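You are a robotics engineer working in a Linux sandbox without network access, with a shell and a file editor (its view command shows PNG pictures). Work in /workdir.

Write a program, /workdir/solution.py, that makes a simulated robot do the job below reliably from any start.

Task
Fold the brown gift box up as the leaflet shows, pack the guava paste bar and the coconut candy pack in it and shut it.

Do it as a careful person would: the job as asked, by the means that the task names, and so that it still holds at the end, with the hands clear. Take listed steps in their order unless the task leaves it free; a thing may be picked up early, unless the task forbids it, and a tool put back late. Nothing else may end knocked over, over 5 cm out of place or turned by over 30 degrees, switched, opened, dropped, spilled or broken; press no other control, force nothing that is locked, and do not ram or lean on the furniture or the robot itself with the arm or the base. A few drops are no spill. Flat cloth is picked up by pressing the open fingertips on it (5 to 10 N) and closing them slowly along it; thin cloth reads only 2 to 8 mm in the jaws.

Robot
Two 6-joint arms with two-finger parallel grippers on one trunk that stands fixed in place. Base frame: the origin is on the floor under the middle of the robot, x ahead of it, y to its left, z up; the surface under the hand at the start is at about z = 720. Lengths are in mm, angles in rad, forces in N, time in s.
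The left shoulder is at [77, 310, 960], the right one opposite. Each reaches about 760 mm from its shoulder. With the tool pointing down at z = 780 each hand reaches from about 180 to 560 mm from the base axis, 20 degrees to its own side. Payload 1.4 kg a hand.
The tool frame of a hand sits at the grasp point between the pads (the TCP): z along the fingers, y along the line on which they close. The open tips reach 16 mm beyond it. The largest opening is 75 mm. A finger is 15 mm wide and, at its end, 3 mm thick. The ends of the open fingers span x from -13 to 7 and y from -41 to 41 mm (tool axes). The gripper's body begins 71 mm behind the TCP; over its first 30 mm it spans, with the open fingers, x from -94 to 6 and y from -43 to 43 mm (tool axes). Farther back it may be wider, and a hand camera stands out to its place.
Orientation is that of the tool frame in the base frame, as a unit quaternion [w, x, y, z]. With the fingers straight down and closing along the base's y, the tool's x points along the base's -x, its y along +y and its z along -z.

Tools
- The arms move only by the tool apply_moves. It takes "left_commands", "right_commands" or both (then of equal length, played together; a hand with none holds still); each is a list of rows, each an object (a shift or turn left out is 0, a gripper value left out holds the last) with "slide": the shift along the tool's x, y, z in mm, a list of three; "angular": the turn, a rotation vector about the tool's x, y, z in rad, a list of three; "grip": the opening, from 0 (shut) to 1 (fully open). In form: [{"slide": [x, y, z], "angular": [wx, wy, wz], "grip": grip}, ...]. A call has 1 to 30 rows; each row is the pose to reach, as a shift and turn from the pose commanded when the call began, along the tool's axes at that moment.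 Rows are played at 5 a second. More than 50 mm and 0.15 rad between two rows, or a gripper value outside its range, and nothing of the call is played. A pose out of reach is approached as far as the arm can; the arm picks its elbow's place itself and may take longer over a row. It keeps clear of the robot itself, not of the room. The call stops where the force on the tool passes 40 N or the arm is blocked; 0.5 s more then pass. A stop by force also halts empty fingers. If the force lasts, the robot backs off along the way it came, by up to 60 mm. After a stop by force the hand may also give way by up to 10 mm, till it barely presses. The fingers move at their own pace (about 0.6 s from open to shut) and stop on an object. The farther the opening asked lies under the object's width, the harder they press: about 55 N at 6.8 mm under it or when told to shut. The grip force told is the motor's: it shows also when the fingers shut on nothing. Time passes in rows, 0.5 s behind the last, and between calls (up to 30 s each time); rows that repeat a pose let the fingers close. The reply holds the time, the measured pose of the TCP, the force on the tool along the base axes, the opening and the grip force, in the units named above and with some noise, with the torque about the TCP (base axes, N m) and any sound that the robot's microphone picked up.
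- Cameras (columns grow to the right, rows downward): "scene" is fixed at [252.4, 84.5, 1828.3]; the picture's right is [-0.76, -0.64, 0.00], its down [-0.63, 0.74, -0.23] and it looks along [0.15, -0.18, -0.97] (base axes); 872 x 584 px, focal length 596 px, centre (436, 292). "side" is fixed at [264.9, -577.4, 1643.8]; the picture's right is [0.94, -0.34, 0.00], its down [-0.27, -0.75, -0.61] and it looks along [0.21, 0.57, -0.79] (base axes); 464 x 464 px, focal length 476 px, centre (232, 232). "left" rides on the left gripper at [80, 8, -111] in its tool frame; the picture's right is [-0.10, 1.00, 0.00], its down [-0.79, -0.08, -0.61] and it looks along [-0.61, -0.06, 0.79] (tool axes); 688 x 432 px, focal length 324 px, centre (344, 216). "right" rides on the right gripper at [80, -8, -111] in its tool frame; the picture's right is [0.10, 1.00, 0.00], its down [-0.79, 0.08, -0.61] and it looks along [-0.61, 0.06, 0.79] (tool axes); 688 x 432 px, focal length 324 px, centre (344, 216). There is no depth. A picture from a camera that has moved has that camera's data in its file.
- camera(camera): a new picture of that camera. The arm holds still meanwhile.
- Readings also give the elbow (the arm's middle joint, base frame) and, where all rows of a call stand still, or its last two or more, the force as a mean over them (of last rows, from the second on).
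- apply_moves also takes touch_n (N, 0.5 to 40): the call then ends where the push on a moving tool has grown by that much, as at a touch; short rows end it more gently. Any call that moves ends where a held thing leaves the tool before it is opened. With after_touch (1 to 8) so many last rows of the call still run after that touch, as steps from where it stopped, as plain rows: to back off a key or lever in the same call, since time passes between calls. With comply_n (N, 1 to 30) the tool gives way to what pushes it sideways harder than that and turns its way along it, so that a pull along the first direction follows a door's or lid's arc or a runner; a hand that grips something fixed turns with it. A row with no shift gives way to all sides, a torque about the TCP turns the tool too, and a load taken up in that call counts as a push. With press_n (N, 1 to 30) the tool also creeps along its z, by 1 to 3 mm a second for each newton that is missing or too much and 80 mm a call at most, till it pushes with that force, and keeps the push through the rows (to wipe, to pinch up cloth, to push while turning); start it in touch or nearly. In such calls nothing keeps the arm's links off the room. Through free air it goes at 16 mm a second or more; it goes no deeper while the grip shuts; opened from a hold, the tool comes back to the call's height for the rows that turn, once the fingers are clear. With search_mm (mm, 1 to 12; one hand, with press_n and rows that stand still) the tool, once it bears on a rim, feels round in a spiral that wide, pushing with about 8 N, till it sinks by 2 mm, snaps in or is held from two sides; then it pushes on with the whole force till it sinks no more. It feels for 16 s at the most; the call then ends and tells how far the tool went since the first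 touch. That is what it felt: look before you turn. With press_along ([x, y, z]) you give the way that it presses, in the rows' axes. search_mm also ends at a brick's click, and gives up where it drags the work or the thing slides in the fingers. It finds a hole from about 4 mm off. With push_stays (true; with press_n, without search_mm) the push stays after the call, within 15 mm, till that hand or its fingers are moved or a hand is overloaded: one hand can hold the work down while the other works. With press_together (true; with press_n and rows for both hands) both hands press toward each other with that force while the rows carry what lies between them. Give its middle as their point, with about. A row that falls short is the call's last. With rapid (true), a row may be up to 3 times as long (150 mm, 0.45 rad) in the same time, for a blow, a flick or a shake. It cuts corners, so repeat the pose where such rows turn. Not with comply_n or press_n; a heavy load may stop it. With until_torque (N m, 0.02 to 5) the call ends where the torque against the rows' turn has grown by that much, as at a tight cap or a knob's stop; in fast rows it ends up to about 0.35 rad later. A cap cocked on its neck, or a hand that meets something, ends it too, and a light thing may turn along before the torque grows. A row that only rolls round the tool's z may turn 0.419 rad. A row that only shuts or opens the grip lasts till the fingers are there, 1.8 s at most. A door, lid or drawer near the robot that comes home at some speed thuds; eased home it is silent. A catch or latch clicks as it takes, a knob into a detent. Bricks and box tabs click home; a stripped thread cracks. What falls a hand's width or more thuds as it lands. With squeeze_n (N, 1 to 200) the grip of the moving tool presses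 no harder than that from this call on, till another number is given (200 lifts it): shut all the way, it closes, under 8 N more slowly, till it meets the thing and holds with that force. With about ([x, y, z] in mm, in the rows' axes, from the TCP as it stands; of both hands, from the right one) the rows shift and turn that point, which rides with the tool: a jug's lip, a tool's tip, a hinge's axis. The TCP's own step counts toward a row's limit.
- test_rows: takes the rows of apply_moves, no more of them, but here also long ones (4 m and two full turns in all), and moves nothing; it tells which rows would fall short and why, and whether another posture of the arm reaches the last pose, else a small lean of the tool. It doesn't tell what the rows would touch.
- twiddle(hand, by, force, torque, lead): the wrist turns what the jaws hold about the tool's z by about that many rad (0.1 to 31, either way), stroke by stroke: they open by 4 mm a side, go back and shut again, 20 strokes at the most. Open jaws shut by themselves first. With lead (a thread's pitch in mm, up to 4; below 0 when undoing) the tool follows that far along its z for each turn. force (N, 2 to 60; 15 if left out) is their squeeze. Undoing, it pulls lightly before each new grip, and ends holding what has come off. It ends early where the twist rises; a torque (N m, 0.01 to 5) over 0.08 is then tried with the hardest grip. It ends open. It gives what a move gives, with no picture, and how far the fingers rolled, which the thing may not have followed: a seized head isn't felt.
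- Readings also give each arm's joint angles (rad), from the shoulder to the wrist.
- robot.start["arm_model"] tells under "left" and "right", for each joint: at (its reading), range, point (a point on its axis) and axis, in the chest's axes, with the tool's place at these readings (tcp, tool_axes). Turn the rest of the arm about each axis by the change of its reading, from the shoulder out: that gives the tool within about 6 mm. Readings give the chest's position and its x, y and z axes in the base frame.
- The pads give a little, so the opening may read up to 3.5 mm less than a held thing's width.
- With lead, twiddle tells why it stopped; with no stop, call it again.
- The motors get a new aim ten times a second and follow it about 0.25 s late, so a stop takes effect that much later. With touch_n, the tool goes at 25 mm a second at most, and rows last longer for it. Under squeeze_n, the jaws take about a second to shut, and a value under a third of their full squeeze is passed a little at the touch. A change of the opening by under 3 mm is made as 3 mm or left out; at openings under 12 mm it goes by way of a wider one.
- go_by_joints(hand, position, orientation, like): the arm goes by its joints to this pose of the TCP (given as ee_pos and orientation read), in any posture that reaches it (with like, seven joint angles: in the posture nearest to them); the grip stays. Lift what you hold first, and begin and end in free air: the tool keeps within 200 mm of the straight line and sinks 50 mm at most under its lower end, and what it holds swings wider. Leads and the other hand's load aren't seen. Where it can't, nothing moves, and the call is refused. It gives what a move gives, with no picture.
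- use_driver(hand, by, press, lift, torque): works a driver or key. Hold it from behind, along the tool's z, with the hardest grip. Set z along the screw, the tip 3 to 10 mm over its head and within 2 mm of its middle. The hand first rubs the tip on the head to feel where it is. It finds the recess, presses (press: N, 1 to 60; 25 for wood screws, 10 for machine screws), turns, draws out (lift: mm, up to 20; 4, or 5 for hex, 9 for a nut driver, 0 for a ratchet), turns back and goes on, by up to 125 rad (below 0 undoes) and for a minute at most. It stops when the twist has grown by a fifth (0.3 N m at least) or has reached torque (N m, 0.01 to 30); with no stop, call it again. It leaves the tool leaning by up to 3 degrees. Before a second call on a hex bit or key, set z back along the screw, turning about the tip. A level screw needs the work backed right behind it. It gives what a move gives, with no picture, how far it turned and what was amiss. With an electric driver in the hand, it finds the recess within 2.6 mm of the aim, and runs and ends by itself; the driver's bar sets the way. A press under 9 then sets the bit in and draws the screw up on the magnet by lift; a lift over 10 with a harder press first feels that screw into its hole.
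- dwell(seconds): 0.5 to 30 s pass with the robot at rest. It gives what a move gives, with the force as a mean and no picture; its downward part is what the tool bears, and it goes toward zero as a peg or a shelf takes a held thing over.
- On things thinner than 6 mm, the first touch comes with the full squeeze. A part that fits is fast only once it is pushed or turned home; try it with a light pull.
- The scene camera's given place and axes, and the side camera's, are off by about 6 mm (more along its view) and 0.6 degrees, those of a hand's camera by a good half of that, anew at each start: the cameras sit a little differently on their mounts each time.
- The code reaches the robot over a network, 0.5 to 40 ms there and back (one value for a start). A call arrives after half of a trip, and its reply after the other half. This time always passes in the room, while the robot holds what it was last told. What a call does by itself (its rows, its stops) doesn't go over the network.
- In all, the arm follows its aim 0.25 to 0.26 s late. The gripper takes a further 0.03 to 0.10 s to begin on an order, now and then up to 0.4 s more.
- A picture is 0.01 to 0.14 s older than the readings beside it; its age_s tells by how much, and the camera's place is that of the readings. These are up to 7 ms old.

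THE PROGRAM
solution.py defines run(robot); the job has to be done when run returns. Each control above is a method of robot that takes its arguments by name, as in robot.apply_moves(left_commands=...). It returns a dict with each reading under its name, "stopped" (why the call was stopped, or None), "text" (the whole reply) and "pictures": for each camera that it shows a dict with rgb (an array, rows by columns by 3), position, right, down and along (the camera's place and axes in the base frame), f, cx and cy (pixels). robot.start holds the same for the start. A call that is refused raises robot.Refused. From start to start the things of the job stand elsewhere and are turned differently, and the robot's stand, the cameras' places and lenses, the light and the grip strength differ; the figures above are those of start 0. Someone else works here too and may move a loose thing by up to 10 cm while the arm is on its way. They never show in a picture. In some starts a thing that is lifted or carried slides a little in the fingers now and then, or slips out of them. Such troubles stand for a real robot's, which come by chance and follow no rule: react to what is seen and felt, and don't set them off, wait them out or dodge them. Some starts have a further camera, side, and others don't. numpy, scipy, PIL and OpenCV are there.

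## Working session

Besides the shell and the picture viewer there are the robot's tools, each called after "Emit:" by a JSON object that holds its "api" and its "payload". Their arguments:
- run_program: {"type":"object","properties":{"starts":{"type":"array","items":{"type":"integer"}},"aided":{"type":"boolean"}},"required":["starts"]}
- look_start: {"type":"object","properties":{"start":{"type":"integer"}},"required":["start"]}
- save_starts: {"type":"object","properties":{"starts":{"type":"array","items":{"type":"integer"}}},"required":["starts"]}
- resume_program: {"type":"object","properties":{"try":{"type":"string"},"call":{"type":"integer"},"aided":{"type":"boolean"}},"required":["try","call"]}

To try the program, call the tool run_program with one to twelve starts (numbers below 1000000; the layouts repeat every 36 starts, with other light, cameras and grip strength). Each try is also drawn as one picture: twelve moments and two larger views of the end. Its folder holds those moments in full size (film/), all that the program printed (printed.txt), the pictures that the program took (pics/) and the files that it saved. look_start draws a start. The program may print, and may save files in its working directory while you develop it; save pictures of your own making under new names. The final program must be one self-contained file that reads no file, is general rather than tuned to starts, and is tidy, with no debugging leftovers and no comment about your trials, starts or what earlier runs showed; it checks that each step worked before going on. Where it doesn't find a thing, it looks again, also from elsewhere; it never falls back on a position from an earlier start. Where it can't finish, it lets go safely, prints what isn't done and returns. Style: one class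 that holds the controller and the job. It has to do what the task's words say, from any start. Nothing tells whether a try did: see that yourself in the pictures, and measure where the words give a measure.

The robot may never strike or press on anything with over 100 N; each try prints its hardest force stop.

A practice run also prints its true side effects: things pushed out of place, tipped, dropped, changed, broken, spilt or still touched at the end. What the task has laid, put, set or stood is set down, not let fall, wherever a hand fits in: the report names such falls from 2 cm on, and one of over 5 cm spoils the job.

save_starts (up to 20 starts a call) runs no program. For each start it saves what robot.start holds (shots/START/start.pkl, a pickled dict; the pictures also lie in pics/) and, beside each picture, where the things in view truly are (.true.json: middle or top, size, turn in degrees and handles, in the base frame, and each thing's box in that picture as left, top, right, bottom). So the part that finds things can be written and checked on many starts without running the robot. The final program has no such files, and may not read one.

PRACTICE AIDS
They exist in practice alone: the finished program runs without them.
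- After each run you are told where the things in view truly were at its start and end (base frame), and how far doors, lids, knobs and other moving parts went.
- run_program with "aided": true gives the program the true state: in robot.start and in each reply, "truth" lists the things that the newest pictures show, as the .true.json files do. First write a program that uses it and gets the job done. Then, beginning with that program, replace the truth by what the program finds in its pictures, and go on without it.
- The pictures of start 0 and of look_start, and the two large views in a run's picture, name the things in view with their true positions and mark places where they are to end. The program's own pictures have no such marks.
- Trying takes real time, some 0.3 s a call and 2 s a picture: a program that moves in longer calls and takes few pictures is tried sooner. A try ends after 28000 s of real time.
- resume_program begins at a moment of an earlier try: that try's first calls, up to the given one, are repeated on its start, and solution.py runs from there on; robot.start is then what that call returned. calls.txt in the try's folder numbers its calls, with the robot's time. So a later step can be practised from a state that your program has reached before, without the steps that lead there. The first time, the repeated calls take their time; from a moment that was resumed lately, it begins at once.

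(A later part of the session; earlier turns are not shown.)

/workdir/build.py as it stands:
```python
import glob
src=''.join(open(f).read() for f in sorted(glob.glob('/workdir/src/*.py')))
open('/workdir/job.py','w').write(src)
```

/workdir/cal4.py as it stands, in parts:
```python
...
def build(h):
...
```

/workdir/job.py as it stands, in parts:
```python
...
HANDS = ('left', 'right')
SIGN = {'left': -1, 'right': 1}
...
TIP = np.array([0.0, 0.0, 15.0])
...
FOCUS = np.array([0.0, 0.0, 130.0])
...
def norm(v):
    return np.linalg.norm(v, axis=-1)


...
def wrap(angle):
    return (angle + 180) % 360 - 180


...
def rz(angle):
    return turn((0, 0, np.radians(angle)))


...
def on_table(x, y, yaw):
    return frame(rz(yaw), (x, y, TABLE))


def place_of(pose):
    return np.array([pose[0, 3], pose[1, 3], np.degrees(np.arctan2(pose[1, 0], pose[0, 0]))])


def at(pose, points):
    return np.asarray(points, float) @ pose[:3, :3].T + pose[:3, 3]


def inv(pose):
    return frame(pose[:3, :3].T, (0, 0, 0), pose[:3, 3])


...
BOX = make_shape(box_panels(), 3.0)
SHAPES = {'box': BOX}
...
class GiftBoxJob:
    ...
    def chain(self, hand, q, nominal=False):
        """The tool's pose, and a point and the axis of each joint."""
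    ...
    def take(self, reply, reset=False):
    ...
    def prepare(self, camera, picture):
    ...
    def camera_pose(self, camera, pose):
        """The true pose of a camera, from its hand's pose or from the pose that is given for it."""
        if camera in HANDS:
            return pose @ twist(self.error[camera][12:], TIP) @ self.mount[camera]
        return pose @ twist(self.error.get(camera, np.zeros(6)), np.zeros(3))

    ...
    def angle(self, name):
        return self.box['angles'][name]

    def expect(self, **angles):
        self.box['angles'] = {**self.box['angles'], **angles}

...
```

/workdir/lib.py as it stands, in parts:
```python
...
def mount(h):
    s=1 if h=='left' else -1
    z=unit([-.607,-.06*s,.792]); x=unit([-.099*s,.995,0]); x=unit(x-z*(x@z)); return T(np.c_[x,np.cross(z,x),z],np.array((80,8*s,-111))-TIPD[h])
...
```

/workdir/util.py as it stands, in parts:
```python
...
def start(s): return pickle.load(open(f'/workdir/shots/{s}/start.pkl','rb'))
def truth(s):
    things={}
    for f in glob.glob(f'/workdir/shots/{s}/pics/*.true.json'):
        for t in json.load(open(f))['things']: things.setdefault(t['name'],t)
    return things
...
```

```bash
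cd /workdir; cat dryrun.py util.py; sed -n 1,140p lib.py; grep -n "TR" -A12 box.py | head -40
```

```text
import util,sys,time,traceback,collections,pickle
from job import *
import job
np.set_printoptions(precision=0,suppress=True,linewidth=170)
class Dry(GiftBoxJob):
    def __init__(s,n,move=None):
        class R: start=util.start(n)
        s.T=util.truth(n); super().__init__(R); s.bad={}; s.rows=0; s.calls=0; s.pics=0; s.low=[]; s.log=[]; s.mv=move
    def where(s):
        st=[f.name for f in traceback.extract_stack() if f.filename.endswith('job.py')]
        st=[x for x in st if x not in('run','work','until','fold','play','move','move_hands','on_flat','<lambda>','track','make_room','hold_box')]
        return '/'.join(st[-3:])
    def note(s,k,v,t=''):
        k=s.where()+':'+k; s.bad[k]=min(s.bad.get(k,(1e9,)),(round(float(v),2),t))
    def play(s,paths,**o):
        s.calls+=1; n=len(next(iter(paths.values()))); s.rows+=n; w=s.where()
        for i in range(n):
            for h,p in paths.items():
                pose,width=p[i]
                if norm(pose[:3,3]-s.aim[h][:3,3])>49 or norm(turn_of(pose[:3,:3]@s.aim[h][:3,:3].T))>.148: s.note('step',0)
                q,m=s.ik(h,pose)
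                if m<.03: s.note(h+' joint%d'%(1+np.minimum(q-LOWER,UPPER-q).argmin()),m,f'call{s.calls} row{i}/{n}')
                s.aim_q[h]=q; s.aim[h]=pose; s.width[h]=width
                if i%2==0 or i==n-1:
                    r=s.headroom(h,q,width)
                    b=s.balls(h,q,width)
                    if r<0: k=(b[:-14,0]-b[:-14,3]).argmin(); s.note(h+' head',r,f'call{s.calls} row{i}/{n} ball{k} {b[k]}')
                    if ('travel' in w or 'withdraw' in w):
                        c=s.clearance(h,q,width)
                        if c<8: s.note(h+' clear',c,f'row{i}/{n} other%.0f box%.0f'%(ball_gap(b,s.balls(OTHER[h],s.aim_q[OTHER[h]],s.width[OTHER[h]])),(s.distance(s.box,b[:,:3])-b[:,3]).min()))
                    if not any(k in w for k in('pick','put','pack','park')):
                        lo=b[b[:,2]-b[:,3]<TABLE+30]
                        if len(lo):
                            s.low.append((w,lo,s.lead,s.flat_place() if s.lead else None,s.work_place()))
                            for k in PACKS:
                                if k in s.things:
                                    d=(s.distance(s.things[k],lo[:,:3])-lo[:,3]).min()
                                    if d<8: s.note('pack',d)
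            if i%2==0:
                g=ball_gap(*[s.balls(h,s.aim_q[h],s.width[h]) for h in HANDS])
                if g<8: s.note('gap',g,f'call{s.calls} row{i}/{n}')
        s.pose=dict(s.aim); s.q=dict(s.aim_q)
        if 'squeeze_side' in w and o.get('squeeze_n')==7: s.clicks+=1
    def update_poses(s):
        if not s.pose: super().update_poses()
    def opening(s,h):
        if s.width[h]>0: return s.width[h]
        for k in PACKS:
            if s.things.get(k,{}).get('held')==h: return PACKS[k][1]
        return 2.5
    def pushing(s,h,pose,*a): return pose
    def wait(s,t): s.rows+=5*t
    def view(s,c): s.pics+=1; return None
    def observe(s,*h,unsure=None):
        s.pics+=1+len(h)
        if s.grasp: s.grasp['crease']=inv(s.pose[s.holder()])@s.hinge('front',0)
        return [None]
    def spot_pack(s,name,view,near=None):
        t=s.T[name]
        return s.things.get(name) or dict(shape=SHAPES[name],pose=on_table(*t['centre'][:2],t['yaw']),angles={}),1
    def explore(s):
        v=s.prepare('scene',s.robot.start['pictures']['scene']); t=s.T['brown gift box']; s.box['pose']=on_table(*t['centre'][:2],t['yaw']); s.survey(v)
        s.table['right']=min(s.table['right'],-500)
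        s.withdraw(*HANDS,wide=True); s.calibrate(ROUGH_LEANS)
    def calibrate(s,leans):
        for h in HANDS:
            k=''
            for e in leans:
                p=s.viewpoint(h,*e); k+='-+'[p is not None]
                if p is not None: s.travel(h,p,OPEN); s.pics+=1
            s.log.append(k); s.withdraw(h,wide=True)
        s.sightings.append(0)
    def stroke(s): s.log.append('S'); super().stroke()
    def park(s,n): super().park(n); s.log.append(n[0]+str(place_of(s.things[n]['pose'])))
    def back_off(s): traceback.print_exc(limit=-3); raise RuntimeError('setback')
    def let_go(s): pass
if __name__=='__main__':
    lows=[]
    for n in map(int,sys.argv[1:]):
        j=Dry(n); t=time.time(); print('==',n,end=' '); j.run(); lows+=j.low
        print(j.lead,j.flat_place(),j.work_place()[0],'calls',j.calls,'sim %.0f'%(j.rows/5+j.calls*.5),'pics',j.pics,'cpu %.0f'%(time.time()-t),*j.log); [print('   ',k,*v) for k,v in j.bad.items()]
    pickle.dump(lows,open('v/lows%s.pkl'%sys.argv[1],'wb'))
import json,glob,pickle,numpy as np,cv2
from PIL import Image
def start(s): return pickle.load(open(f'/workdir/shots/{s}/start.pkl','rb'))
def truth(s):
    things={}
    for f in glob.glob(f'/workdir/shots/{s}/pics/*.true.json'):
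        for t in json.load(open(f))['things']: things.setdefault(t['name'],t)
    return things
def proj(p,P):
    d=np.asarray(P,float)-p['position']
    z=d@p['along']
    return np.stack([p['cx']+p['f']*(d@p['right'])/z,p['cy']+p['f']*(d@p['down'])/z],-1)
def rect(p,c,yaw,z,xr,yr,k):
    xs=np.arange(xr[0],xr[1],1/k); ys=np.arange(yr[1],yr[0],-1/k)
    X,Y=np.meshgrid(xs,ys); a=np.radians(yaw)
    P=np.stack([c[0]+X*np.cos(a)-Y*np.sin(a),c[1]+X*np.sin(a)+Y*np.cos(a),0*X+z],-1)
    uv=proj(p,P).astype(np.float32)
    return cv2.remap(p['rgb'],uv[...,0]-.5,uv[...,1]-.5,cv2.INTER_CUBIC)
def sheet(ims,cols,name,w=None):
    ims=[Image.fromarray(np.ascontiguousarray(i)) for i in ims]
    if w: ims=[i.resize((w,int(i.height*w/i.width)),Image.LANCZOS) for i in ims]
    W=max(i.width for i in ims);H=max(i.height for i in ims)
    S=Image.new('RGB',(cols*W,-(-len(ims)//cols)*H))
    for k,i in enumerate(ims): S.paste(i,(k%cols*W,k//cols*H))
    S.save('/workdir/v/'+name+'.png')
def data(n): return pickle.load(open(glob.glob(f'/workdir/runs/{n:03d}_*/data.pkl')[0],'rb'))
import numpy as np, pickle, time
from scipy.spatial.transform import Rotation as Rot
from kin import *
np.set_printoptions(precision=1,suppress=True,linewidth=170)
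def unit(v): v=np.asarray(v,float); return v/np.linalg.norm(v)
def T(R,p):
    M=np.eye(4); M[:3,:3]=R; M[:3,3]=p; return M
def rv(R): return Rot.from_matrix(R).as_rotvec()
def ex(w): return Rot.from_rotvec(w).as_matrix()
def ori(z,y):
    z=unit(z); y=np.asarray(y,float); y=unit(y-z*(y@z)); return np.c_[np.cross(y,z),y,z]
def lean(az,tilt,roll=0):
    """fingers lean by tilt (deg) from straight down toward azimuth az; roll 0: closing line level, camera on the low/back side"""
    a,t=np.radians([az,tilt]); z=[np.sin(t)*np.cos(a),np.sin(t)*np.sin(a),-np.cos(t)]
    return ori(z,[-np.sin(a),np.cos(a),0])@rot((0,0,1),np.radians(roll))
def tipT(R,p): return T(R,np.asarray(p,float)-R@[0,0,16])
def tip(M): return M[:3,3]+16*M[:3,2]
def lerp(A,B,t): return T(ex(t*rv(B[:3,:3]@A[:3,:3].T))@A[:3,:3],A[:3,3]+t*(B[:3,3]-A[:3,3]))
LIM=np.array([[-2.5,-1.45,.42,-1.5,.1,-2.0],[2.9,2.0,2.95,1.5,3.04,2.0]])

CAL={15:{'left':[-1.62,0.4,0.64,0.91,-1.72,3.95],'right':[-1.28,-0.1,0.24,2.28,-0.08,1.41]}}
TIPD={'left':(1.94,3.83,2.63),'right':(-2.66,-1.26,4.49)}
def mount(h):
    s=1 if h=='left' else -1
    z=unit([-.607,-.06*s,.792]); x=unit([-.099*s,.995,0]); x=unit(x-z*(x@z)); return T(np.c_[x,np.cross(z,x),z],np.array((80,8*s,-111))-TIPD[h])
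def at(M,p): return np.asarray(p,float)@M[:3,:3].T+M[:3,3]
def ptT(R,p,c=(0,0,15)): return T(R,np.asarray(p,float)-R@np.asarray(c,float))
class Bot:
    def __init__(s,robot,start=15):
        import util
        S=util.start(start)
        s.r=robot; s.kin={h:Kin(S['arm_model'][h]) for h in('left','right')}
        c=pickle.load(open('/workdir/v/cal15.pkl','rb')); s.kin0={h:Kin(S['arm_model'][h]) for h in c}
        s.dq={h:np.radians(c[h][0]) for h in c}
        for h,k in s.kin.items(): W=c[h][1]; k.pt=at(W,k.pt); k.ax=k.ax@W[:3,:3].T; k.tcp=at(W,k.tcp); k.R=W[:3,:3]@k.R
        s.pose={}; s.q={}; s.raw={}; s.log=open('log.txt','w'); s.truth={}; s.data=[]; s.n=0
        s.take(robot.start if 'left_ee_pos' in robot.start else robot.dwell(seconds=.5)); s.cmd={h:s.pose[h].copy() for h in s.pose}; s.rcmd={h:s.raw[h].copy() for h in s.pose}
    def say(s,*a): print(*a,file=s.log,flush=True)
    def fk(s,h,q): return T(*s.kin[h].chain(q)[:2])
    def true(s,h,M):
        q=s.kin0[h].ik(M[:3,:3],M[:3,3],s.q[h]-s.dq[h])[0]; return s.fk(h,q+s.dq[h]+s.sag(h,q))
    def sag(s,h,q):
        R,p,P,A=s.kin0[h].chain(q); m=np.array([0,1.47,.98,.47,.4,.7])*9.81e-3
        com=np.array([P[0],*((P[1:5]+P[2:6])/2),p-R@[44,0,95]])
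        return np.radians([0,.05,.19,.6,.5,0])*[A[i]@np.cross(m[i:]@(com[i:]-P[i]),[0,0,-1]) for i in range(6)]
    def take(s,r):
        if 'left_ee_pos' in r:
            s.last=r
            for h in('left','right'):
                s.raw[h]=T(Rq(r[h+'_orientation']),r[h+'_ee_pos']); s.q[h]=np.array(r[h+'_joint angles'])[J]+s.dq[h]
                s.pose[h]=s.true(h,s.raw[h])
        if r.get('truth'):
            for t in s.truth.values(): t['old']=True
        for t in r.get('truth',[]): s.truth[t['name'].replace('brown gift box','box').replace('box ','')]=dict(t)
        return r
    def ik(s,h,M,q=None):
        q,ok=s.kin[h].ik(M[:3,:3],M[:3,3],s.q[h] if q is None else q)
        return q,ok and (q-s.dq[h]>LIM[0]).all() and (q-s.dq[h]<LIM[1]).all()
    def play(s,paths,grip={},**kw):
        n=max(len(p) for p in paths.values())
        for i in range(0,n,30):
            a={}; raws={}
            for h,p in paths.items():
                p=(list(p)+[p[-1]]*(n-len(p)))[i:i+30]; C=s.rcmd[h]; rows=[]; q=s.q[h]; raws[h]=[C]
                for k,M in enumerate(p):
                    q=s.ik(h,M,q)[0]; N=T(*s.kin0[h].chain(q-s.dq[h]-s.sag(h,q-s.dq[h]))[:2]); raws[h].append(N)
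                    D=np.linalg.inv(C)@N; row={'slide':D[:3,3].tolist(),'angular':rv(D[:3,:3]).tolist()}
                    if h in grip: row['grip']=grip[h] if np.isscalar(grip[h]) else grip[h][min(i+k,len(grip[h])-1)]
                    rows.append(row)
                a[h+'_commands']=rows; s.cmd[h]=p[-1]; s.rcmd[h]=N
            r=s.take(s.r.apply_moves(**a,**kw)); s.n+=1
            extra=[l for l in r['text'].split('\n') if not l.startswith(('left_','right_','time','chest','left joints','right joints','stops so'))]
            extra=[l for l in extra if not l.startswith(('stopped in row',))]
            if extra: s.say('   !!',extra)
            if 'click' in r['text']: s.heard='click'
            if s.verbose: s.angles('   .'+str(r['stopped'])[:30]+' w%.1f'%r[h+'_width'])
            if r['stopped'] or 'out of reach' in r['text']:
                held={h:[s.cmd[h]] for h in s.cmd if h not in paths and np.linalg.norm(s.cmd[h][:3,3]-s.pose[h][:3,3])>8}
                for h in s.cmd: s.cmd[h]=s.pose[h].copy(); s.rcmd[h]=s.raw[h].copy()
                if 'left the tool' in r['text']:
                    k=i+int(r['text'].split('stopped in row ')[1].split()[0])-1; k=max(k,1) if n>1 else 0; s.say('   (left the tool)')
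                    rest={**held,**{h:list(p)[min(k,len(p)-1):] for h,p in paths.items()}}
                    m=max(len(s.line(s.cmd[h],p[0],40,.12)) for h,p in rest.items())
                    rest={h:[lerp(s.cmd[h],p[0],(j+1)/m) for j in range(m-1)]+p for h,p in rest.items()}
                    return s.play(rest,{h:g if np.isscalar(g) else [g[min(k,len(g)-1)]]*(m-1)+list(g[min(k,len(g)-1):]) for h,g in grip.items()},**kw)
                if 'out of reach' in r['text'] and s.strict: s.shot('scene','abort'); s.save(); raise SystemExit
                break
        return r
    strict=True; verbose=False; heard=''
    def line(s,A,B,v=20,w=.1):
        n=int(np.ceil(max(np.linalg.norm(B[:3,3]-A[:3,3])/v,np.linalg.norm(rv(B[:3,:3]@A[:3,:3].T))/w,1e-6)))
        return [lerp(A,B,(i+1)/n) for i in range(n)]
    def via(s,h,Ms,v=20):
        A=s.cmd[h]; out=[]; q=s.q[h]
        for B in Ms:
            out+=s.line(A,B,v); A=B
        for M in out:
            q,ok=s.ik(h,M,q)
            if not ok: s.say('   IK?',h,M[:3,3],q.round(2).tolist()); break
        return out
    def move(s,h,*Ms,v=20,grip=None,hold=0,**kw):
        p=s.via(h,Ms,v); p+=[p[-1]]*hold
        return s.play({h:p},{} if grip is None else {h:grip},**kw)
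    def shift(s,h,d,**kw):
        M=s.cmd[h].copy(); M[:3,3]+=d; return s.move(h,M,**kw)
    def setbox(s,x,y,yaw): s.yaw=yaw; s.B=T(rot((0,0,1),np.radians(yaw)),(x,y,720))
    def P(s,p,az,tilt,roll=0,c=(0,0,15)): return s.B@ptT(lean(az,tilt,roll),p,c)
    def state(s,h,tag='',c=(0,0,15)):
        Bi=np.linalg.inv(s.B); C,M=Bi@s.cmd[h],Bi@s.pose[h]
        s.say(f'{tag} #{s.n} {h} pt',at(M,c),'err',at(M,c)-at(C,c),'rot',np.degrees(rv(M[:3,:3]@C[:3,:3].T)),'F',Bi[:3,:3]@s.last[h+'_ft_force'],'w',s.last[h+'_width'])
    def shot(s,c,tag=''):
        r=s.take(s.r.camera(camera=c)); s.n+=1
        s.data.append(dict(n=s.n,tag=tag,cam=c,pic=r['pictures'][c],pose=dict(s.pose),raw=dict(s.raw),q=dict(s.q),cmd=dict(s.cmd),last={k:v for k,v in s.last.items() if k not in('pictures','truth')},truth=dict(s.truth)))
        return r
    def angles(s,tag=''):
        from box import TR
        b=s.truth['box']
        s.say(f'{tag} #{s.n} box',b['centre'],b['yaw'],b['tilt'],{TR[n]:t['now'] for n,t in s.truth.items() if abs(t.get('now',0))>2 and not t.get('old')})
    def save(s): pickle.dump(s.data,open('data.pkl','wb'))
    def keys(s,h,ks,v=20,**kw):
        A=s.cmd[h]; w0=s.w.get(h,75); p=[]; g=[]
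        for B,w,*n in ks:
            L=s.line(A,B,v); L=[lerp(A,B,(i+1)/n[0]) for i in range(n[0])] if n and n[0]>len(L) else L
            p+=L; g+=[w/75]*len(L); A=B; w0=w
        s.w[h]=w0; q=s.q[h]
        for M in p:
            q,ok=s.ik(h,M,q)
            if not ok: s.say('   IK?',h,M[:3,3],q.round(2).tolist()); break
        return s.play({h:p},{h:g},**kw)
    w={}
    KP=np.array([80,80,80,10,10,10.])*1000
    def load(s,h,M,F,c=(0,0,15)):
        q=s.ik(h,M)[0]; R,p,P,A=s.kin[h].chain(q)
        return s.fk(h,q+np.cross(A,at(M,c)-P)@np.asarray(F,float)/s.KP)
    def locate(s):
        from box import TR,PAN
        b=s.truth['box']; a=[(0,0)]; w=[b['centre'][:2]]
        for n,t in s.truth.items():
            if n in TR and PAN[TR[n]][0]=='floor': a.append(PAN[TR[n]][1]); w.append(t['pivot'][:2])
        a=np.array(a,float); w=np.array(w,float); yaw=b['yaw']
20:TR={'front wall':'front','back wall':'back','lid':'lid','tuck flap':'tuck'}
21-for w,t in(('left','L'),('right','R')):
22:    TR.update({w+' outer wall':'outer'+t,w+' wall top':'top'+t,w+' inner wall':'inner'+t,w+' front ear':'fear'+t,w+' back ear':'bear'+t,w+' lid wing':'wing'+t})
23-def boxT(x,y,yaw,z=721.5): return T(rot((0,0,1),np.radians(yaw)),(x,y,z))
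24-def frames(B,ang):
25-    F={}
26-    for n,(par,piv,out,_) in PAN.items():
27-        if par is None: F[n]=B; continue
28-        R=rot((out[1],-out[0],0),np.radians(ang.get(n,0))); p=np.r_[piv,0.]
29-        F[n]=F[par]@T(R,p-R@p)
30-    return F
31-def at(M,p): return np.asarray(p,float)@M[:3,:3].T+M[:3,3]
32-def camT(p): return T(np.c_[p['right'],p['down'],p['along']],p['position'])
33-def project(p,C,P):
34-    d=(P-C[:3,3])@C[:3,:3]; z=np.maximum(d[...,2],5)
```

```bash
cd /workdir; sed -n 140,160p lib.py; python -c "
import util
T=util.truth(15)
for k in list(T)[:6]+['guava paste bar']: print(T[k])
print(list(T))
print(list(util.start(15)))
"; ls runs | tail -3; head -5 runs/059*/calls.txt; ls runs/059*; cat runs/059*/printed.txt | tail; nproc
```

```text
        a=np.array(a,float); w=np.array(w,float); yaw=b['yaw']
        if len(a)>2:
            za=(a-a.mean(0))@[1,1j]; zw=(w-w.mean(0))@[1,1j]; yaw=np.degrees(np.angle((zw*za.conj()).sum()))
        c=w.mean(0)-rot((0,0,1),np.radians(yaw))[:2,:2]@a.mean(0); s.setbox(*c,yaw)
        s.ang={TR[n]:t['now'] for n,t in s.truth.items() if n in TR}
    def look(s,h):
        from box import fitflat
        p=s.shot(h)['pictures'][h]; Cm=s.pose[h]@mount(h); B=s.B@T(np.eye(3),(0,0,1.5)); C,n,r,_=fitflat(p,Cm,B,(20,12,8,5,3,3))
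        Bn=Cm@np.linalg.inv(C)@s.B; t=at(s.pose[h],(0,0,15)); s.say('look',h,n,'%.2f'%r,'true-model tip',at(np.linalg.inv(Bn),t)-at(np.linalg.inv(s.B),t),np.degrees(rv(Bn[:3,:3].T@s.B[:3,:3]))); s.B=Bn
    def travel(s,h,q1,grip=None):
        q0=s.ik(h,s.cmd[h])[0]; n=1
        while True:
            p=[s.fk(h,q0+(q1-q0)*i/n) for i in range(n+1)]
            if all(np.linalg.norm(a[:3,3]-b[:3,3])<42 and np.linalg.norm(rv(a[:3,:3].T@b[:3,:3]))<.135 for a,b in zip(p,p[1:])): break
            n+=1
        return s.play({h:p[1:]+p[-1:]*2},{} if grip is None else {h:grip})
    def H(s,n,th=0,ang=None):
        """frame on the hinge of n: x along hinge, y outward along panel, z = inner face normal"""
        from box import frames,PAN
        a={k:v or 0 for k,v in (s.ang if ang is None else ang).items()}; a[n]=th; _,piv,out,_=PAN[n]
        return frames(s.B@T(np.eye(3),(0,0,1.5)),a)[n]@T(np.c_[[out[1],-out[0],0],[out[0],out[1],0],[0,0,1]],(*piv,0))
{'name': 'brown gift box', 'centre': [361.0, -76.0, 721.0], 'size': [176.0, 103.0, 3.0], 'yaw': -96.0, 'tilt': 0, 'foot_top_z': [720.0, 723.0], 'box': [165, 206, 250, 281]}
{'name': 'guava paste bar', 'centre': [310.0, 324.0, 730.0], 'size': [110.0, 48.0, 20.0], 'yaw': -55.0, 'tilt': 0, 'foot_top_z': [720.0, 740.0], 'box': [88, 123, 140, 152]}
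{'name': 'brown gift box inside', 'top': [365.0, -77.0, 723.0], 'size': [132.0, 76.0], 'yaw': -96.0}
{'name': 'coconut candy pack', 'centre': [317.0, -425.0, 729.0], 'size': [118.0, 50.0, 18.0], 'yaw': -29.0, 'tilt': 0, 'foot_top_z': [720.0, 738.0], 'box': [233, 382, 325, 426]}
{'name': 'brown gift box left wall top', 'centre': [378.0, 78.0, 721.0], 'moves': 'turns', 'axis': [0.99, -0.11, 0.0], 'pivot': [378.0, 74.0, 721.0], 'now': -0.0, 'shut_open': [90.0, 0.0], 'box': [159, 186, 207, 197]}
{'name': 'brown gift box left front ear', 'centre': [292.0, 40.0, 721.0], 'handles': [[297.0, 56.0, 721.0]], 'moves': 'turns', 'axis': [0.99, -0.11, 0.0], 'pivot': [287.0, 18.0, 721.0], 'now': -0.0, 'shut_open': [90.0, 0.0], 'box': [132, 204, 165, 225]}
{'name': 'guava paste bar', 'centre': [310.0, 324.0, 730.0], 'size': [110.0, 48.0, 20.0], 'yaw': -55.0, 'tilt': 0, 'foot_top_z': [720.0, 740.0], 'box': [88, 123, 140, 152]}
['brown gift box', 'guava paste bar', 'brown gift box inside', 'coconut candy pack', 'brown gift box left wall top', 'brown gift box left front ear', 'brown gift box left inner wall', 'brown gift box left outer wall', 'brown gift box right outer wall', 'brown gift box right wall top', 'brown gift box right inner wall', 'brown gift box left back ear', 'brown gift box right front ear', 'brown gift box right back ear', 'brown gift box front wall', 'brown gift box back wall']
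['stopped', 'text', 'time', 'left_ee_pos', 'left_orientation', 'left_ft_force', 'left_moment', 'left_width', 'left_grasp_force', 'left_joint angles', 'left_elbow', 'right_ee_pos', 'right_orientation', 'right_ft_force', 'right_moment', 'right_width', 'right_grasp_force', 'right_joint angles', 'right_elbow', 'chest position', 'chest axes', 'pictures', 'arm_model']
057_start15
058_start15
059_start15
1 0.1 s camera
2 4.1 s apply_moves
3 6.0 s apply_moves
4 7.2 s apply_moves
5 9.3 s apply_moves
calls.txt
close.pkl
data.pkl
film
film.png
log.txt
pics
printed.txt
solution.py
2
```

```bash
cd /workdir; ls runs/059*/pics | head; ls runs/059*/pics | wc -l; grep -n camera runs/059*/calls.txt | tail -8; wc -l runs/059*/calls.txt; df -h . | tail -1; du -sh runs; cat solution.py | head -30; cat kin.py | head -5; sed -n 1,20p box.py
```

```text
382_scene.json
382_scene.png
399_right.json
399_right.png
400_left.json
400_left.png
413_scene.json
413_scene.png
414_right.json
414_right.png
10
284:284 567.0 s camera
305:305 601.9 s camera
311:311 611.1 s camera
332:332 646.3 s camera
349:349 670.1 s camera
350:350 670.1 s camera
362:362 704.8 s camera
363:363 704.8 s camera
363 runs/059_start15/calls.txt
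/dev/vda        252G  2.2G   80G   3% /
451M	runs
import sys; sys.path.insert(0,'/workdir')
from ops import *
def packs(b): pass
def wingR(b):
    g=holder(b,'left'); grab(b,g); b.shot('scene','cal'); b.locate(); wing(b,'right'); letgo(b,g); b.shot('scene'); b.locate()
def wingL(b):
    g=holder(b,'right'); grab(b,g); b.shot('scene','cal'); b.locate(); wing(b,'left'); letgo(b,g); b.shot('scene'); b.locate()
def close(b):
    free=pin(b,'left'); shut(b,'right'); free(); away(b,'left'); b.shot('scene'); b.shot('right'); b.locate()
def run(robot): stages(robot,[packs,wingR,wingL,close],'058/wingL')
import numpy as np
from scipy.spatial.transform import Rotation as Rot
def rot(axis,a):
    x,y,z=axis; K=np.array([[0,-z,y],[z,0,-x],[-y,x,0]])
    return np.eye(3)+np.sin(a)*K+(1-np.cos(a))*K@K
import numpy as np, cv2
from lib import T, rot, ex, rv
def _panels():
    P={'floor':(None,None,None,[(-88,-51.5),(88,-51.5),(88,51.5),(-88,51.5)]),
       'front':('floor',(0,-51.5),(0,-1),[(-85,-51.5),(-85,-114),(85,-114),(85,-51.5)]),
       'back':('floor',(0,51.5),(0,1),[(85,51.5),(85,114.5),(-85,114.5),(-85,51.5)]),
       'lid':('back',(0,114.5),(0,1),[(76.5,114.5),(76.5,213.5),(-76.5,213.5),(-76.5,114.5)]),
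       'tuck':('lid',(0,213.5),(0,1),[(72.5,213.5),(72.5,252),(69,263),(62,269.5),(54,271.5),(-54,271.5),(-62,269.5),(-69,263),(-72.5,252),(-72.5,213.5)])}
    side={'outer':('floor',88,[(88,-52.7),(151,-52.7),(151,52.7),(88,52.7)]),
          'top':('outer',151,[(151,-48.5),(158,-48.5),(158,48.5),(151,48.5)]),
          'inner':('top',158,[(158,-48.3),(217.5,-45.3),(217.5,45.3),(158,48.3)]),
          'fear':('front',85,[(85,-111.7),(106,-110.7),(131.5,-96),(131.5,-58),(128,-54.5),(85,-54.5)]),
          'bear':('back',85,[(85,54.5),(128,54.5),(131.5,58),(131.5,96),(106,110.7),(85,111.7)]),
          'wing':('lid',76.5,[(76.5,116.7),(90,120.5),(104,129.7),(117.7,143.3),(130,159.5),(130,188),(76.5,206.7)])}
    for n,(par,x,poly) in side.items():
        for s,t in((1,'R'),(-1,'L')):
            P[n+t]=(par+t if par in side else par,(s*x,0),(s,0),[(s*a,b) for a,b in poly][::s])
    return {n:(a,b,c,np.array(d,float)) for n,(a,b,c,d) in P.items()}
PAN=_panels(); NAMES=list(PAN)
TR={'front wall':'front','back wall':'back','lid':'lid','tuck flap':'tuck'}
```

```bash
cd /workdir; cat > dev.py <<'EOF'
import sys,os,glob,pickle,time,copy,traceback,importlib
import numpy as np
import job
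from job import *
np.set_printoptions(precision=1,suppress=True,linewidth=200)
TR={'front wall':'front','back wall':'back','lid':'lid','tuck flap':'tuck'}
for w in HANDS:
    TR.update({w+' outer wall':w+' outer',w+' wall top':w+' strip',w+' inner wall':w+' inner',w+' front ear':w+' front ear',w+' back ear':w+' back ear',w+' lid wing':w+' wing'})
def short(n): return n.replace('left ','L').replace('right ','R').replace('front ear','fe').replace('back ear','be')
def true_box(T):
    b=T['box']; a=[]; w=[]
    for n,t in T.items():
        if n in TR and BOX['panels'][TR[n]][0]=='floor' and not t.get('old'): a.append(BOX['panels'][TR[n]][1]); w.append(t['pivot'][:2])
    yaw=b['yaw']
    if not a: a=[(0,0)]; w=[b['centre'][:2]]
    a=np.array(a,float); w=np.array(w,float)
    if len(a)>2:
        za=(a-a.mean(0))@[1,1j]; zw=(w-w.mean(0))@[1,1j]; yaw=np.degrees(np.angle((zw*za.conj()).sum()))
    c=w.mean(0)-rz(yaw)[:2,:2]@a.mean(0)
    return on_table(*c,yaw),{TR[n]:t['now'] for n,t in T.items() if n in TR and not t.get('old')}
class Proxy:
    def __init__(s,robot,start=None,n=0,T=None):
        s.r=robot; s.n=n; s.start=start or robot.start; s.Refused=robot.Refused; s.T=T or {}; s.t=0; s.say=print; s.harvest(robot.start); s.hook=None
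    def harvest(s,r):
        if r.get('truth'):
            for t in s.T.values(): t['old']=True
            for t in r['truth']: s.T[t['name'].replace('brown gift box','box').replace('box ','')]=dict(t)
        s.t=r.get('time',s.t)
    def __getattr__(s,name):
        def call(**k):
            s.n+=1; r=getattr(s.r,name)(**k); s.harvest(r)
            extra=[l for l in r['text'].split('\n') if not l.startswith(('left_','right_','time','chest','left joints','right joints','stops so'))]
            if extra and name!='camera': s.say('   !!',[e[:150] for e in extra])
            if s.hook: s.hook(name,r)
            return r
        return call
SKIP=('robot','log','scene','o','depth','index','skip','raw')
class Dev(GiftBoxJob):
    def __init__(s,robot,resume=None,**o):
        s.log=open('log.txt','w'); s.o=o; s.depth=0; s.index=0; s.skip=0; s.raw=[]; os.makedirs('rec',exist_ok=True)
        if resume:
            ck=pickle.load(open(glob.glob('/workdir/runs/%03d_*/rec/ck%d.pkl'%resume)[0],'rb'))
            s.robot=Proxy(robot,ck['start'],resume[1],ck['T']); s.__dict__.update(ck['state']); s.skip=ck['index']
            for t in [s.box,*s.things.values(),*([s.grasp['box']] if s.grasp else [])]: t['shape']=SHAPES[t['shape']] if isinstance(t['shape'],str) else t['shape']
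            s.robot.say=s.say; s.scene=ck['scene'] and s.prepare('scene',ck['scene']); s.rawscene=ck['scene']
        else:
            p=Proxy(robot); p.say=s.say; s.rawscene=None; super().__init__(p)
        s.robot.hook=s.hook
    def hook(s,name,r):
        if name!='camera' and any(w in s.where() for w in s.o.get('verbose',())) and 'box' in s.robot.T:
            B,A=true_box(s.robot.T); s.say('    .',s.where(),place_of(B),s.robot.T['box']['tilt'],{short(k):round(v) for k,v in A.items() if abs(v)>2},'w',r['left_width'],r['right_width'])
    def say(s,*a): print(f'{s.robot.n:3d} {s.robot.t:4.0f}',*a,file=s.log,flush=True)
    def where(s):
        st=[f.name for f in traceback.extract_stack() if f.filename.endswith('job.py')]
        return '/'.join([x for x in st if x not in('run','work','until','fold','play','move','move_hands','on_flat','<lambda>','track','make_room','observe','view','<listcomp>')][-3:])
    def state(s): return copy.deepcopy({k:v for k,v in s.__dict__.items() if k not in SKIP+('rawscene',)})
    def until(s,aim,done,step,*a,**k):
        top=s.depth==0
        if top:
            s.index+=1
            if s.index<s.skip: return
            if s.o.get('stop') and s.o['stop'] in aim: raise RuntimeError('dev stop')
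        def wrapped(*a):
            s.say('  '*(s.depth-1)+'## '+aim,'cpu %.0f'%time.process_time())
            try: step(*a)
            except Setback as e: s.say('   SETBACK',e,'in',[f.name for f in traceback.extract_tb(e.__traceback__)][1:]); raise
        if top and not done():
            pickle.dump(dict(state=s.state(),start={k:v for k,v in s.robot.start.items() if k!='truth'},T=s.robot.T,index=s.index,scene=s.rawscene),open('rec/ck%d.pkl'%s.robot.n,'wb')); s.say('ck',s.robot.n)
        s.depth+=1
        try: super().until(aim,done,wrapped,*a,**k)
        finally: s.depth-=1
    def view(s,camera):
        pic=s.take(s.robot.camera(camera=camera))['pictures'][camera]; s.raw.append((camera,pic))
        if camera=='scene': s.rawscene=pic
        return s.prepare(camera,pic)
    def fit_box(s,views,*a,**k):
        rec=dict(state=s.state(),pics=s.raw[-len(views):],args=a,T=copy.deepcopy(s.robot.T),where=s.where()); s.raw=[]
        pickle.dump(rec,open('rec/obs%03d.pkl'%s.robot.n,'wb'))
        tips={h:at(s.pose[h],TIP) for h in HANDS}; t=time.process_time()
        super().fit_box(views,*a,**k)
        Bi=s.box['pose'][:3,:3].T
        txt=' '.join(f"{v['camera'][0]}{Bi@(at(s.pose[v['camera']],TIP)-tips[v['camera']])}" for v in views[1:] if v['camera'] in HANDS)
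        if 'box' in s.robot.T:
            B,A=true_box(s.robot.T); e=place_of(s.box['pose'])-place_of(B); e[2]=wrap(e[2])
            txt+=f' err{e} '+' '.join(f'{short(k)}={v:.0f}'+(f'({s.angle(k)-v:+.0f})' if abs(s.angle(k)-v)>2.5 else '') for k,v in A.items() if abs(v)>3 or abs(s.angle(k)-v)>3)
            if s.o.get('override'):
                bad={k:v for k,v in A.items() if abs(s.angle(k)-v)>s.o['override']}
                if bad: s.expect(**bad); txt+=' OVERRIDE'
        s.say('  obs',s.where(),place_of(s.box['pose']),txt)
    def sighting(s,view):
        pickle.dump(dict(state=s.state(),pics=s.raw[-1:] or [('scene',s.rawscene)],T=copy.deepcopy(s.robot.T)),open('rec/sight%03d.pkl'%s.robot.n,'wb'))
        r=super().sighting(view)
        if r is None: s.say('   no sighting',view['camera'])
        return r
    def find_fingertips(s,hand,views):
        m=s.mount[hand][:3,3].copy(); super().find_fingertips(hand,views); s.say('   tips',hand,m-s.mount[hand][:3,3])
    def adjust(s):
        t=time.process_time(); super().adjust()
        out=[]
        for g in s.sightings[-1][1]:
            c=g['camera']; pose=s.camera_pose(c,s.chain(c,g['joints']+s.error[c][:6])[0] if c in HANDS else g['given']); seen=s.box['pose']@g['seen']
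            out.append('%s%.1f'%(c[0],norm(at(pose,FOCUS)-at(seen,FOCUS))))
        s.say('   adjust %.0fs'%(time.process_time()-t),*out)
        for h in HANDS: e=s.error[h]; s.say('   ',h,np.degrees(e[:6]),e[6:9],np.degrees(e[9:12]),e[12:15],np.degrees(e[15:]))
        if 'box' in s.robot.T: s.say('    box err',place_of(inv(true_box(s.robot.T)[0])@s.box['pose']),'scene',s.error['scene'][:3],np.degrees(s.error['scene'][3:]))
    def survey(s,v): super().survey(v); s.say('   table',{k:np.round(v).tolist() for k,v in s.table.items()})
    def spot_pack(s,name,view,*a,**k):
        p,score=super().spot_pack(name,view,*a,**k); t=s.robot.T.get(name); txt=''
        if view['camera']!='scene': pickle.dump(dict(state=s.state(),pics=s.raw[-1:],name=name,args=a,T=copy.deepcopy(s.robot.T)),open('rec/pack%03d.pkl'%s.robot.n,'wb'))
        if t: e=place_of(p['pose'])-(*t['centre'][:2],t['yaw']); e[2]=(e[2]+90)%180-90; txt=f'err{e}'+' old'*bool(t.get('old'))
        if view['camera']!='scene' or score<.62 or (t and norm(e[:2])>6): s.say('   pack',name[:5],view['camera'],'%.2f'%score,place_of(p['pose']),txt)
        return p,score
def main(robot,cls=Dev,**o):
    j=cls(robot,**o)
    try: j.run()
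    except Exception: j.say(traceback.format_exc()); print(traceback.format_exc()[-600:])
    j.say('END cpu %.0f'%time.process_time())
def load(f,cls=GiftBoxJob):
    r=pickle.load(open(f,'rb')); j=cls.__new__(cls); j.__dict__.update(r['state']); return j,[j.prepare(*p) for p in r['pics']],r
EOF
cat > solution.py <<'EOF'
import sys; sys.path.insert(0,'/workdir')
import dev
def run(robot): dev.main(robot,override=6,stop='back ear')
EOF
python - <<'EOF'
import pickle,numpy as np
from job import *
import collections
Z=collections.defaultdict(list)
for f in('v/lows0.pkl','v/lows18.pkl'):
    for w,lo,lead,flat,work in pickle.load(open(f,'rb')):
        k=w.split('/')[-1] if not('travel' in w or 'withdraw' in w) else w
        if lead is None: continue
        ref=flat if any(x in w for x in('stroke','pinch','raise_back')) else work
        s=SIGN[lead] if ref is flat else 1
        for b in lo: Z[k].append((b[0]-ref[0]-b[3],b[0]-ref[0]+b[3],s*b[1]-b[3],s*b[1]+b[3],b[2]-b[3]-720))
for k,v in Z.items():
    v=np.array(v); print(k,len(v),'x',v[:,0].min().round(),v[:,1].max().round(),'y',v[:,2].min().round(),v[:,3].max().round(),'z',v[:,4].min().round())
    u=v[v[:,4]<23]
    if len(u): print('     <23: x',u[:,0].min().round(),u[:,1].max().round(),'y',u[:,2].min().round(),u[:,3].max().round())
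EOF
```

```text
stroke 17392 x -146.0 293.0 y -396.0 271.0 z 2.0
     <23: x -146.0 293.0 y -395.0 270.0
travel 511 x -135.0 -45.0 y -115.0 118.0 z 21.0
     <23: x -122.0 -91.0 y -105.0 105.0
pinch_up 15808 x -51.0 76.0 y -284.0 146.0 z -4.0
     <23: x -51.0 55.0 y -280.0 142.0
raise_back 9979 x -12.0 118.0 y -418.0 129.0 z 1.0
     <23: x -8.0 118.0 y -397.0 72.0
fold_ear/grip_wall/travel 768 x -36.0 95.0 y -259.0 252.0 z 24.0
grip_wall 5856 x -61.0 94.0 y -250.0 243.0 z 3.0
     <23: x -56.0 94.0 y -248.0 237.0
work_wall 1248 x -41.0 90.0 y -247.0 238.0 z 6.0
     <23: x -41.0 90.0 y -208.0 202.0
release_box 128 x -75.0 -49.0 y -78.0 78.0 z 24.0
fold_ear 13568 x -78.0 108.0 y -154.0 154.0 z 19.0
     <23: x -75.0 84.0 y -136.0 136.0
raise_side 8480 x -58.0 55.0 y -348.0 348.0 z 5.0
     <23: x -58.0 55.0 y -348.0 348.0
straighten_back 2464 x 56.0 180.0 y -193.0 193.0 z 16.0
     <23: x 72.0 180.0 y -179.0 179.0
squeeze_side 6528 x -20.0 5.0 y -109.0 109.0 z 13.0
     <23: x -13.0 -0.0 y -109.0 109.0
```

```bash
cd /workdir; sed -i 's/^SIDE_LANE = .*/SIDE_LANE = (0, 62, 355)/; s/^PLOUGH_LANE = .*/PLOUGH_LANE = (55, 68, 420)/' src/a_head.py; python build.py; python dryrun.py 15 34 2>&1 | grep -v 'withdraw.*clear'
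```

```text
== 15 The box is folded, packed and shut.
right [386   8 180] 425 calls 318 sim 674 pics 137 cpu 6 +++++ +++++ S S -+++++++ -+++++++
== 34 The box is folded, packed and shut.
right [386   8 180] 425 calls 346 sim 716 pics 141 cpu 6 +++++ +++++ g[550. 350. -45.] c[ 410. -485.    0.] S S -+++++++ -+++++++
```

Emit:
{"api": "run_program", "payload": {"starts": [15], "aided": true}}

```text
start 15: the program ran to its end; ended at 255 s after 160 calls; force stops 0; side effects: none; picture: runs/060_start15/film.png
truly, at the start (base frame, mm): brown gift box middle [361.0, -76.0, 721.0], turned -96.0 degrees; guava paste bar middle [310.0, 324.0, 730.0], turned -55.0 degrees; brown gift box inside top [365.0, -77.0, 723.0], turned -96.0 degrees; coconut candy pack middle [317.0, -425.0, 729.0], turned -29.0 degrees; brown gift box left wall top middle [378.0, 78.0, 721.0], turned to -0.0 degrees (shut 90.0, open 0.0); brown gift box left front ear middle [292.0, 40.0, 721.0], turned to -0.0 degrees (shut 90.0, open 0.0); brown gift box left inner wall middle [382.0, 111.0, 721.0], turned to -0.0 degrees (shut 90.0, open 0.0); brown gift box left outer wall middle [374.0, 43.0, 721.0], turned to -0.0 degrees (shut 90.0, open 0.0); brown gift box right outer wall middle [347.0, -195.0, 721.0], turned to -0.0 degrees (shut 90.0, open 0.0); brown gift box right wall top middle [343.0, -230.0, 721.0], turned to -0.0 degrees (shut 90.0, open 0.0); brown gift box right inner wall middle [340.0, -264.0, 721.0], turned to -0.0 degrees (shut 90.0, open 0.0); brown gift box left back ear middle [454.0, 22.0, 721.0], turned to 0.0 degrees (shut 90.0, open 0.0); brown gift box right front ear middle [268.0, -174.0, 721.0], turned to -0.0 degrees (shut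 90.0, open 0.0); brown gift box right back ear middle [430.0, -192.0, 721.0], turned to 0.0 degrees (shut 90.0, open 0.0); brown gift box front wall middle [279.0, -67.0, 721.0], turned to 0.0 degrees (shut 90.0, open 0.0); brown gift box back wall middle [443.0, -85.0, 721.0], turned to -0.0 degrees (shut 90.0, open 0.0)
truly, at the end (base frame, mm): brown gift box middle [392.0, 11.0, 721.0], turned -175.0 degrees; guava paste bar middle [361.0, 415.0, 730.0], turned -3.0 degrees; brown gift box inside top [392.0, 7.0, 723.0], turned -175.0 degrees; coconut candy pack middle [317.0, -425.0, 729.0], turned -29.0 degrees; brown gift box tuck flap middle [397.0, -52.0, 911.0], turned to 17.7 degrees (shut 90.0, open 0.0); brown gift box lid middle [397.0, -52.0, 834.0], turned to -0.4 degrees (shut 90.0, open 0.0); brown gift box right lid wing middle [297.0, -61.0, 834.0], turned to 0.0 degrees (shut 90.0, open 0.0); brown gift box front wall middle [385.0, 90.0, 734.0], turned to 24.4 degrees (shut 90.0, open 0.0); brown gift box left lid wing middle [497.0, -44.0, 834.0], turned to -1.3 degrees (shut 90.0, open 0.0); brown gift box left front ear middle [492.0, 99.0, 734.0], turned to 0.0 degrees (shut 90.0, open 0.0); brown gift box back wall middle [396.0, -44.0, 753.0], turned to 84.2 degrees (shut 90.0, open 0.0); brown gift box right back ear middle [290.0, -57.0, 751.0], turned to -10.0 degrees (shut 90.0, open 0.0); brown gift box right front ear middle [278.0, 80.0, 734.0], turned to 0.1 degrees (shut 90.0, open 0.0); brown gift box left back ear middle [503.0, -38.0, 751.0], turned to -10.0 degrees (shut 90.0, open 0.0); brown gift box left outer wall middle [511.0, 21.0, 722.0], turned to 0.0 degrees (shut 90.0, open 0.0); brown gift box right outer wall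 middle [272.0, 1.0, 722.0], turned to 0.0 degrees (shut 90.0, open 0.0)
truly, parts that move: brown gift box left wall top turns from 90 (shut) to 0 (open) degrees: -0 at the start, -0 to -0 on the way, 0 at the end; brown gift box left front ear turns from 90 (shut) to 0 (open) degrees: -0 at the start, -0 to -0 on the way, 0 at the end; brown gift box left inner wall turns from 90 (shut) to 0 (open) degrees: -0 at the start, -0 to -0 on the way, 0 at the end; brown gift box left outer wall turns from 90 (shut) to 0 (open) degrees: -0 at the start, -0 to -0 on the way, 0 at the end; brown gift box right outer wall turns from 90 (shut) to 0 (open) degrees: -0 at the start, -0 to 0.1 on the way, 0 at the end; brown gift box right wall top turns from 90 (shut) to 0 (open) degrees: -0 at the start, -0 to -0 on the way, 0 at the end; brown gift box right inner wall turns from 90 (shut) to 0 (open) degrees: -0 at the start, -0 to -0 on the way, 0 at the end; brown gift box left back ear turns from 90 (shut) to 0 (open) degrees: 0 at the start, -23.7 to 0 on the way, -10 at the end
Not done: dev stop.
```

```bash
cd /workdir; cat runs/060*/log.txt
```

```text
  0    0 ck 0
  0    0 ## find the blank cpu 0
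  0    0    table {'front': 160.0, 'right': -676.0, 'left': 536.0, 'leaflet': [652.0, -292.0, 348.0]}
  2    4    table {'front': 160.0, 'right': -656.0, 'left': 536.0, 'leaflet': [652.0, -292.0, 348.0]}
  3    4   obs explore/calibrate [363.  -81.3 -96.9]  err[ 2.8 -4.9 -0.9] 
 18   22    tips left [1.9 3.8 2.5]
 34   44    tips right [-2.6 -1.3  4.3]
 36   48   obs explore/calibrate [363.  -81.4 -96.9]  err[ 2.8 -4.9 -0.9] 
 36   48    adjust 0s l0.4 l2.4 l0.7 l0.8 l0.5 r1.5 r1.4 r0.8 r1.2 r1.1 s11.1
 36   48     left [-0.3 -0.3 -0.2  0.7 -1.9  4. ] [ 0.3  0.7 -2.5] [ 0.  -0.5  0. ] [ 0.1  0.  -0. ] [-0.   0.  -0.1]
 36   48     right [-0.8 -0.4  0.1  1.5 -0.4  0.7] [ 0.4 -1.2 -2.2] [ 0.2 -0.5 -0.1] [ 0.1 -0.  -0. ] [-0.2 -0.1  0.1]
 36   48     box err [ 4.7 -7.5 -1. ] scene [ 0.4 -1.9 15.8] [ 0.4 -0.  -0. ]
 36   48    table {'front': 160.0, 'right': -656.0, 'left': 536.0, 'leaflet': [640.0, -292.0, 344.0]}
 36   48 ck 36
 36   48    pack cocon scene 0.79 [ 316.1 -433.   150.4] err[-0.9 -8.  -0.6]
 36   48   ## move the guava paste bar aside cpu 7
 38   52    pack guava left 0.62 [300.6 321.  129.3] err[-9.4 -3.   4.3]
 52   69   obs place_blank/park [352.2 -80.4 -97. ]  err[-8.  -3.9 -1. ] 
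 52   69 ## turn the blank cpu 8
 55   76   obs place_blank/stroke/look_again [352.1 -80.3 -97. ]  err[-8.9 -4.3 -0.4] 
 60   88   obs place_blank/stroke [ 366.4  -25.2 -142.5]  err[-8.1 -4.7 -0.6] 
 60   88    pack guava scene 0.63 [358.2 408.5  -3.7] err[-2.8 -6.5 -0.7]
 60   88    pack cocon scene 0.36 [ 224.  -695.2   -0.1] err[ -93.  -270.2   28.9]
 60   88 ## turn the blank cpu 9
 63   93   obs place_blank/stroke/look_again [ 366.3  -25.3 -142.5]  err[-8.3 -5.  -0.5] 
 68  104   obs place_blank/stroke [ 384.3    5.7 -175.4]  err[-7.7 -4.6 -0.7] 
 68  104 ck 68
 68  104    pack guava scene 0.63 [358.1 408.5  -3.6] err[-2.9 -6.5 -0.6]
 68  104    pack cocon scene 0.37 [ 224.  -695.1   -0.1] err[ -93.  -270.1   28.9]
 68  104 ## calibrate the arms cpu 10
 69  104   obs calibrate [ 384.3    5.7 -175.4]  err[-7.7 -4.6 -0.7] 
114  160   obs calibrate [ 384.4    5.6 -175.4]  err[-7.6 -4.4 -0.4] 
114  160    adjust 1s l2.0 l2.1 l2.7 l1.7 l1.0 l0.9 l1.9 r2.0 r1.4 r1.3 r0.8 r0.8 r0.7 r2.2 s1.9
114  160     left [-0.1 -0.5 -0.2  0.8 -2.2  4.2] [ 0.7  3.  -2. ] [ 0.3 -0.2  0. ] [-0.1  0.  -0.2] [-0.  -0.2 -0.1]
114  160     right [-0.5 -0.6 -0.1  1.9 -0.6  1. ] [ 0.3 -3.7 -2.6] [-0.  -0.3 -0.1] [ 0.  -0.1 -0.2] [-0.2 -0.3  0.1]
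114  160     box err [ 9.5  4.1 -0.4] scene [ 0.8 -2.6 16.7] [ 0.4 -0.  -0. ]
114  160 ck 114
114  160    pack guava scene 0.78 [357.6 408.8  -4. ] err[-3.4 -6.2 -1. ]
114  160    pack cocon scene 0.79 [ 304.8 -426.1  150.8] err[-12.2  -1.1  -0.2]
114  160 ## fold the front panel cpu 17
118  168   obs pinch_up/look_again [ 383.1    5.6 -175.5] r[0.1 1.1 0.5] err[-8.9 -4.6 -0.7] 
128  192   obs pinch_up [ 383.3    3.2 -175.3] l[-0.1  0.4  0.5] r[0.3 1.8 1.4] err[-9.1 -4.9 -0.5] 
128  192 ck 128
128  192    pack guava scene 0.78 [356.1 408.   -4. ] err[-4.9 -7.  -1. ]
128  192    pack cocon scene 0.32 [ 224.  -695.2   -0.1] err[ -93.  -270.2   28.9]
128  192 ## fold the tuck panel cpu 18
132  195   obs pinch_up/look_again [ 383.2    3.1 -175.3] r[1.1 0.8 1.9] err[-9.2 -5.  -0.5] 
142  215   obs pinch_up [ 382.4    5.5 -175.6] l[-0.1  0.5  0.6] r[0.  0.9 1.3] err[-9.5 -4.9 -0.5] tuck=20(+3)
142  215 ck 142
142  215    pack guava scene 0.79 [356.  408.   -3.9] err[-5.  -7.  -0.9]
142  215    pack cocon scene 0.32 [ 224.  -695.2   -0.1] err[ -93.  -270.2   28.9]
142  215 ## fold the back panel cpu 19
147  221   obs raise_back/look_again [ 382.3    5.7 -175.6] l[-0.3  0.3 -0.1] r[ 0.3 -0.2  0.7] err[-9.4 -4.8 -0.5] front=24 tuck=20
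159  255   obs raise_back [ 382.3    5.3 -175.7] l[0.2 1.2 0.3] r[-0.4 -0.2  1.3] err[-9.2 -5.2 -0.6] Lbe=-10(+10) Rbe=-10(+10) front=24 back=84 lid=-0(+4) tuck=18(-3) OVERRIDE
160  255   obs let_go/back_off [ 382.     5.4 -175.7]  err[-9.5 -5.1 -0.6] Lbe=-10 Rbe=-10 front=24 back=84 lid=-0(+3) tuck=18(-6)
160  255 END cpu 21
```

```bash
cd /workdir; python - <<'EOF'
s=open('dev.py').read()
s=s.replace("""            if s.o.get('stop') and s.o['stop'] in aim: raise RuntimeError('dev stop')
""","")
s=s.replace("""s.say('ck',s.robot.n)
""","""s.say('ck',s.robot.n)
            if s.o.get('stop') and s.o['stop'] in aim: raise Stop
""")
s=s.replace("SKIP=(","class Stop(Exception): pass\nSKIP=(")
s=s.replace("    except Exception: j.say","    except Stop: pass\n    except Exception: j.say")
s=s.replace("""if view['camera']!='scene' or score<.62 or (t and norm(e[:2])>6):""","""if view['camera']!='scene' or s.o.get('packs') or (score>.62 and t and norm(e[:2])>20):""")
open('dev.py','w').write(s)
EOF
cat > go.sh <<'EOF'
#!/bin/bash
cd /workdir; python build.py; cat > solution.py <<EOT
import sys; sys.path.insert(0,'/workdir')
import dev
def run(robot): dev.main(robot,$1)
EOT
EOF
cat > lg.sh <<'EOF'
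#!/bin/bash
cd /workdir; for d in $(ls -d runs/* | tail -${1:-1}); do echo "=== $d"; grep -v "${2:-^$}" $d/log.txt | cut -c1-${3:-260}; done
EOF
chmod +x go.sh lg.sh; ./go.sh "resume=(60,142),override=6"
```

```text
(no output)
```

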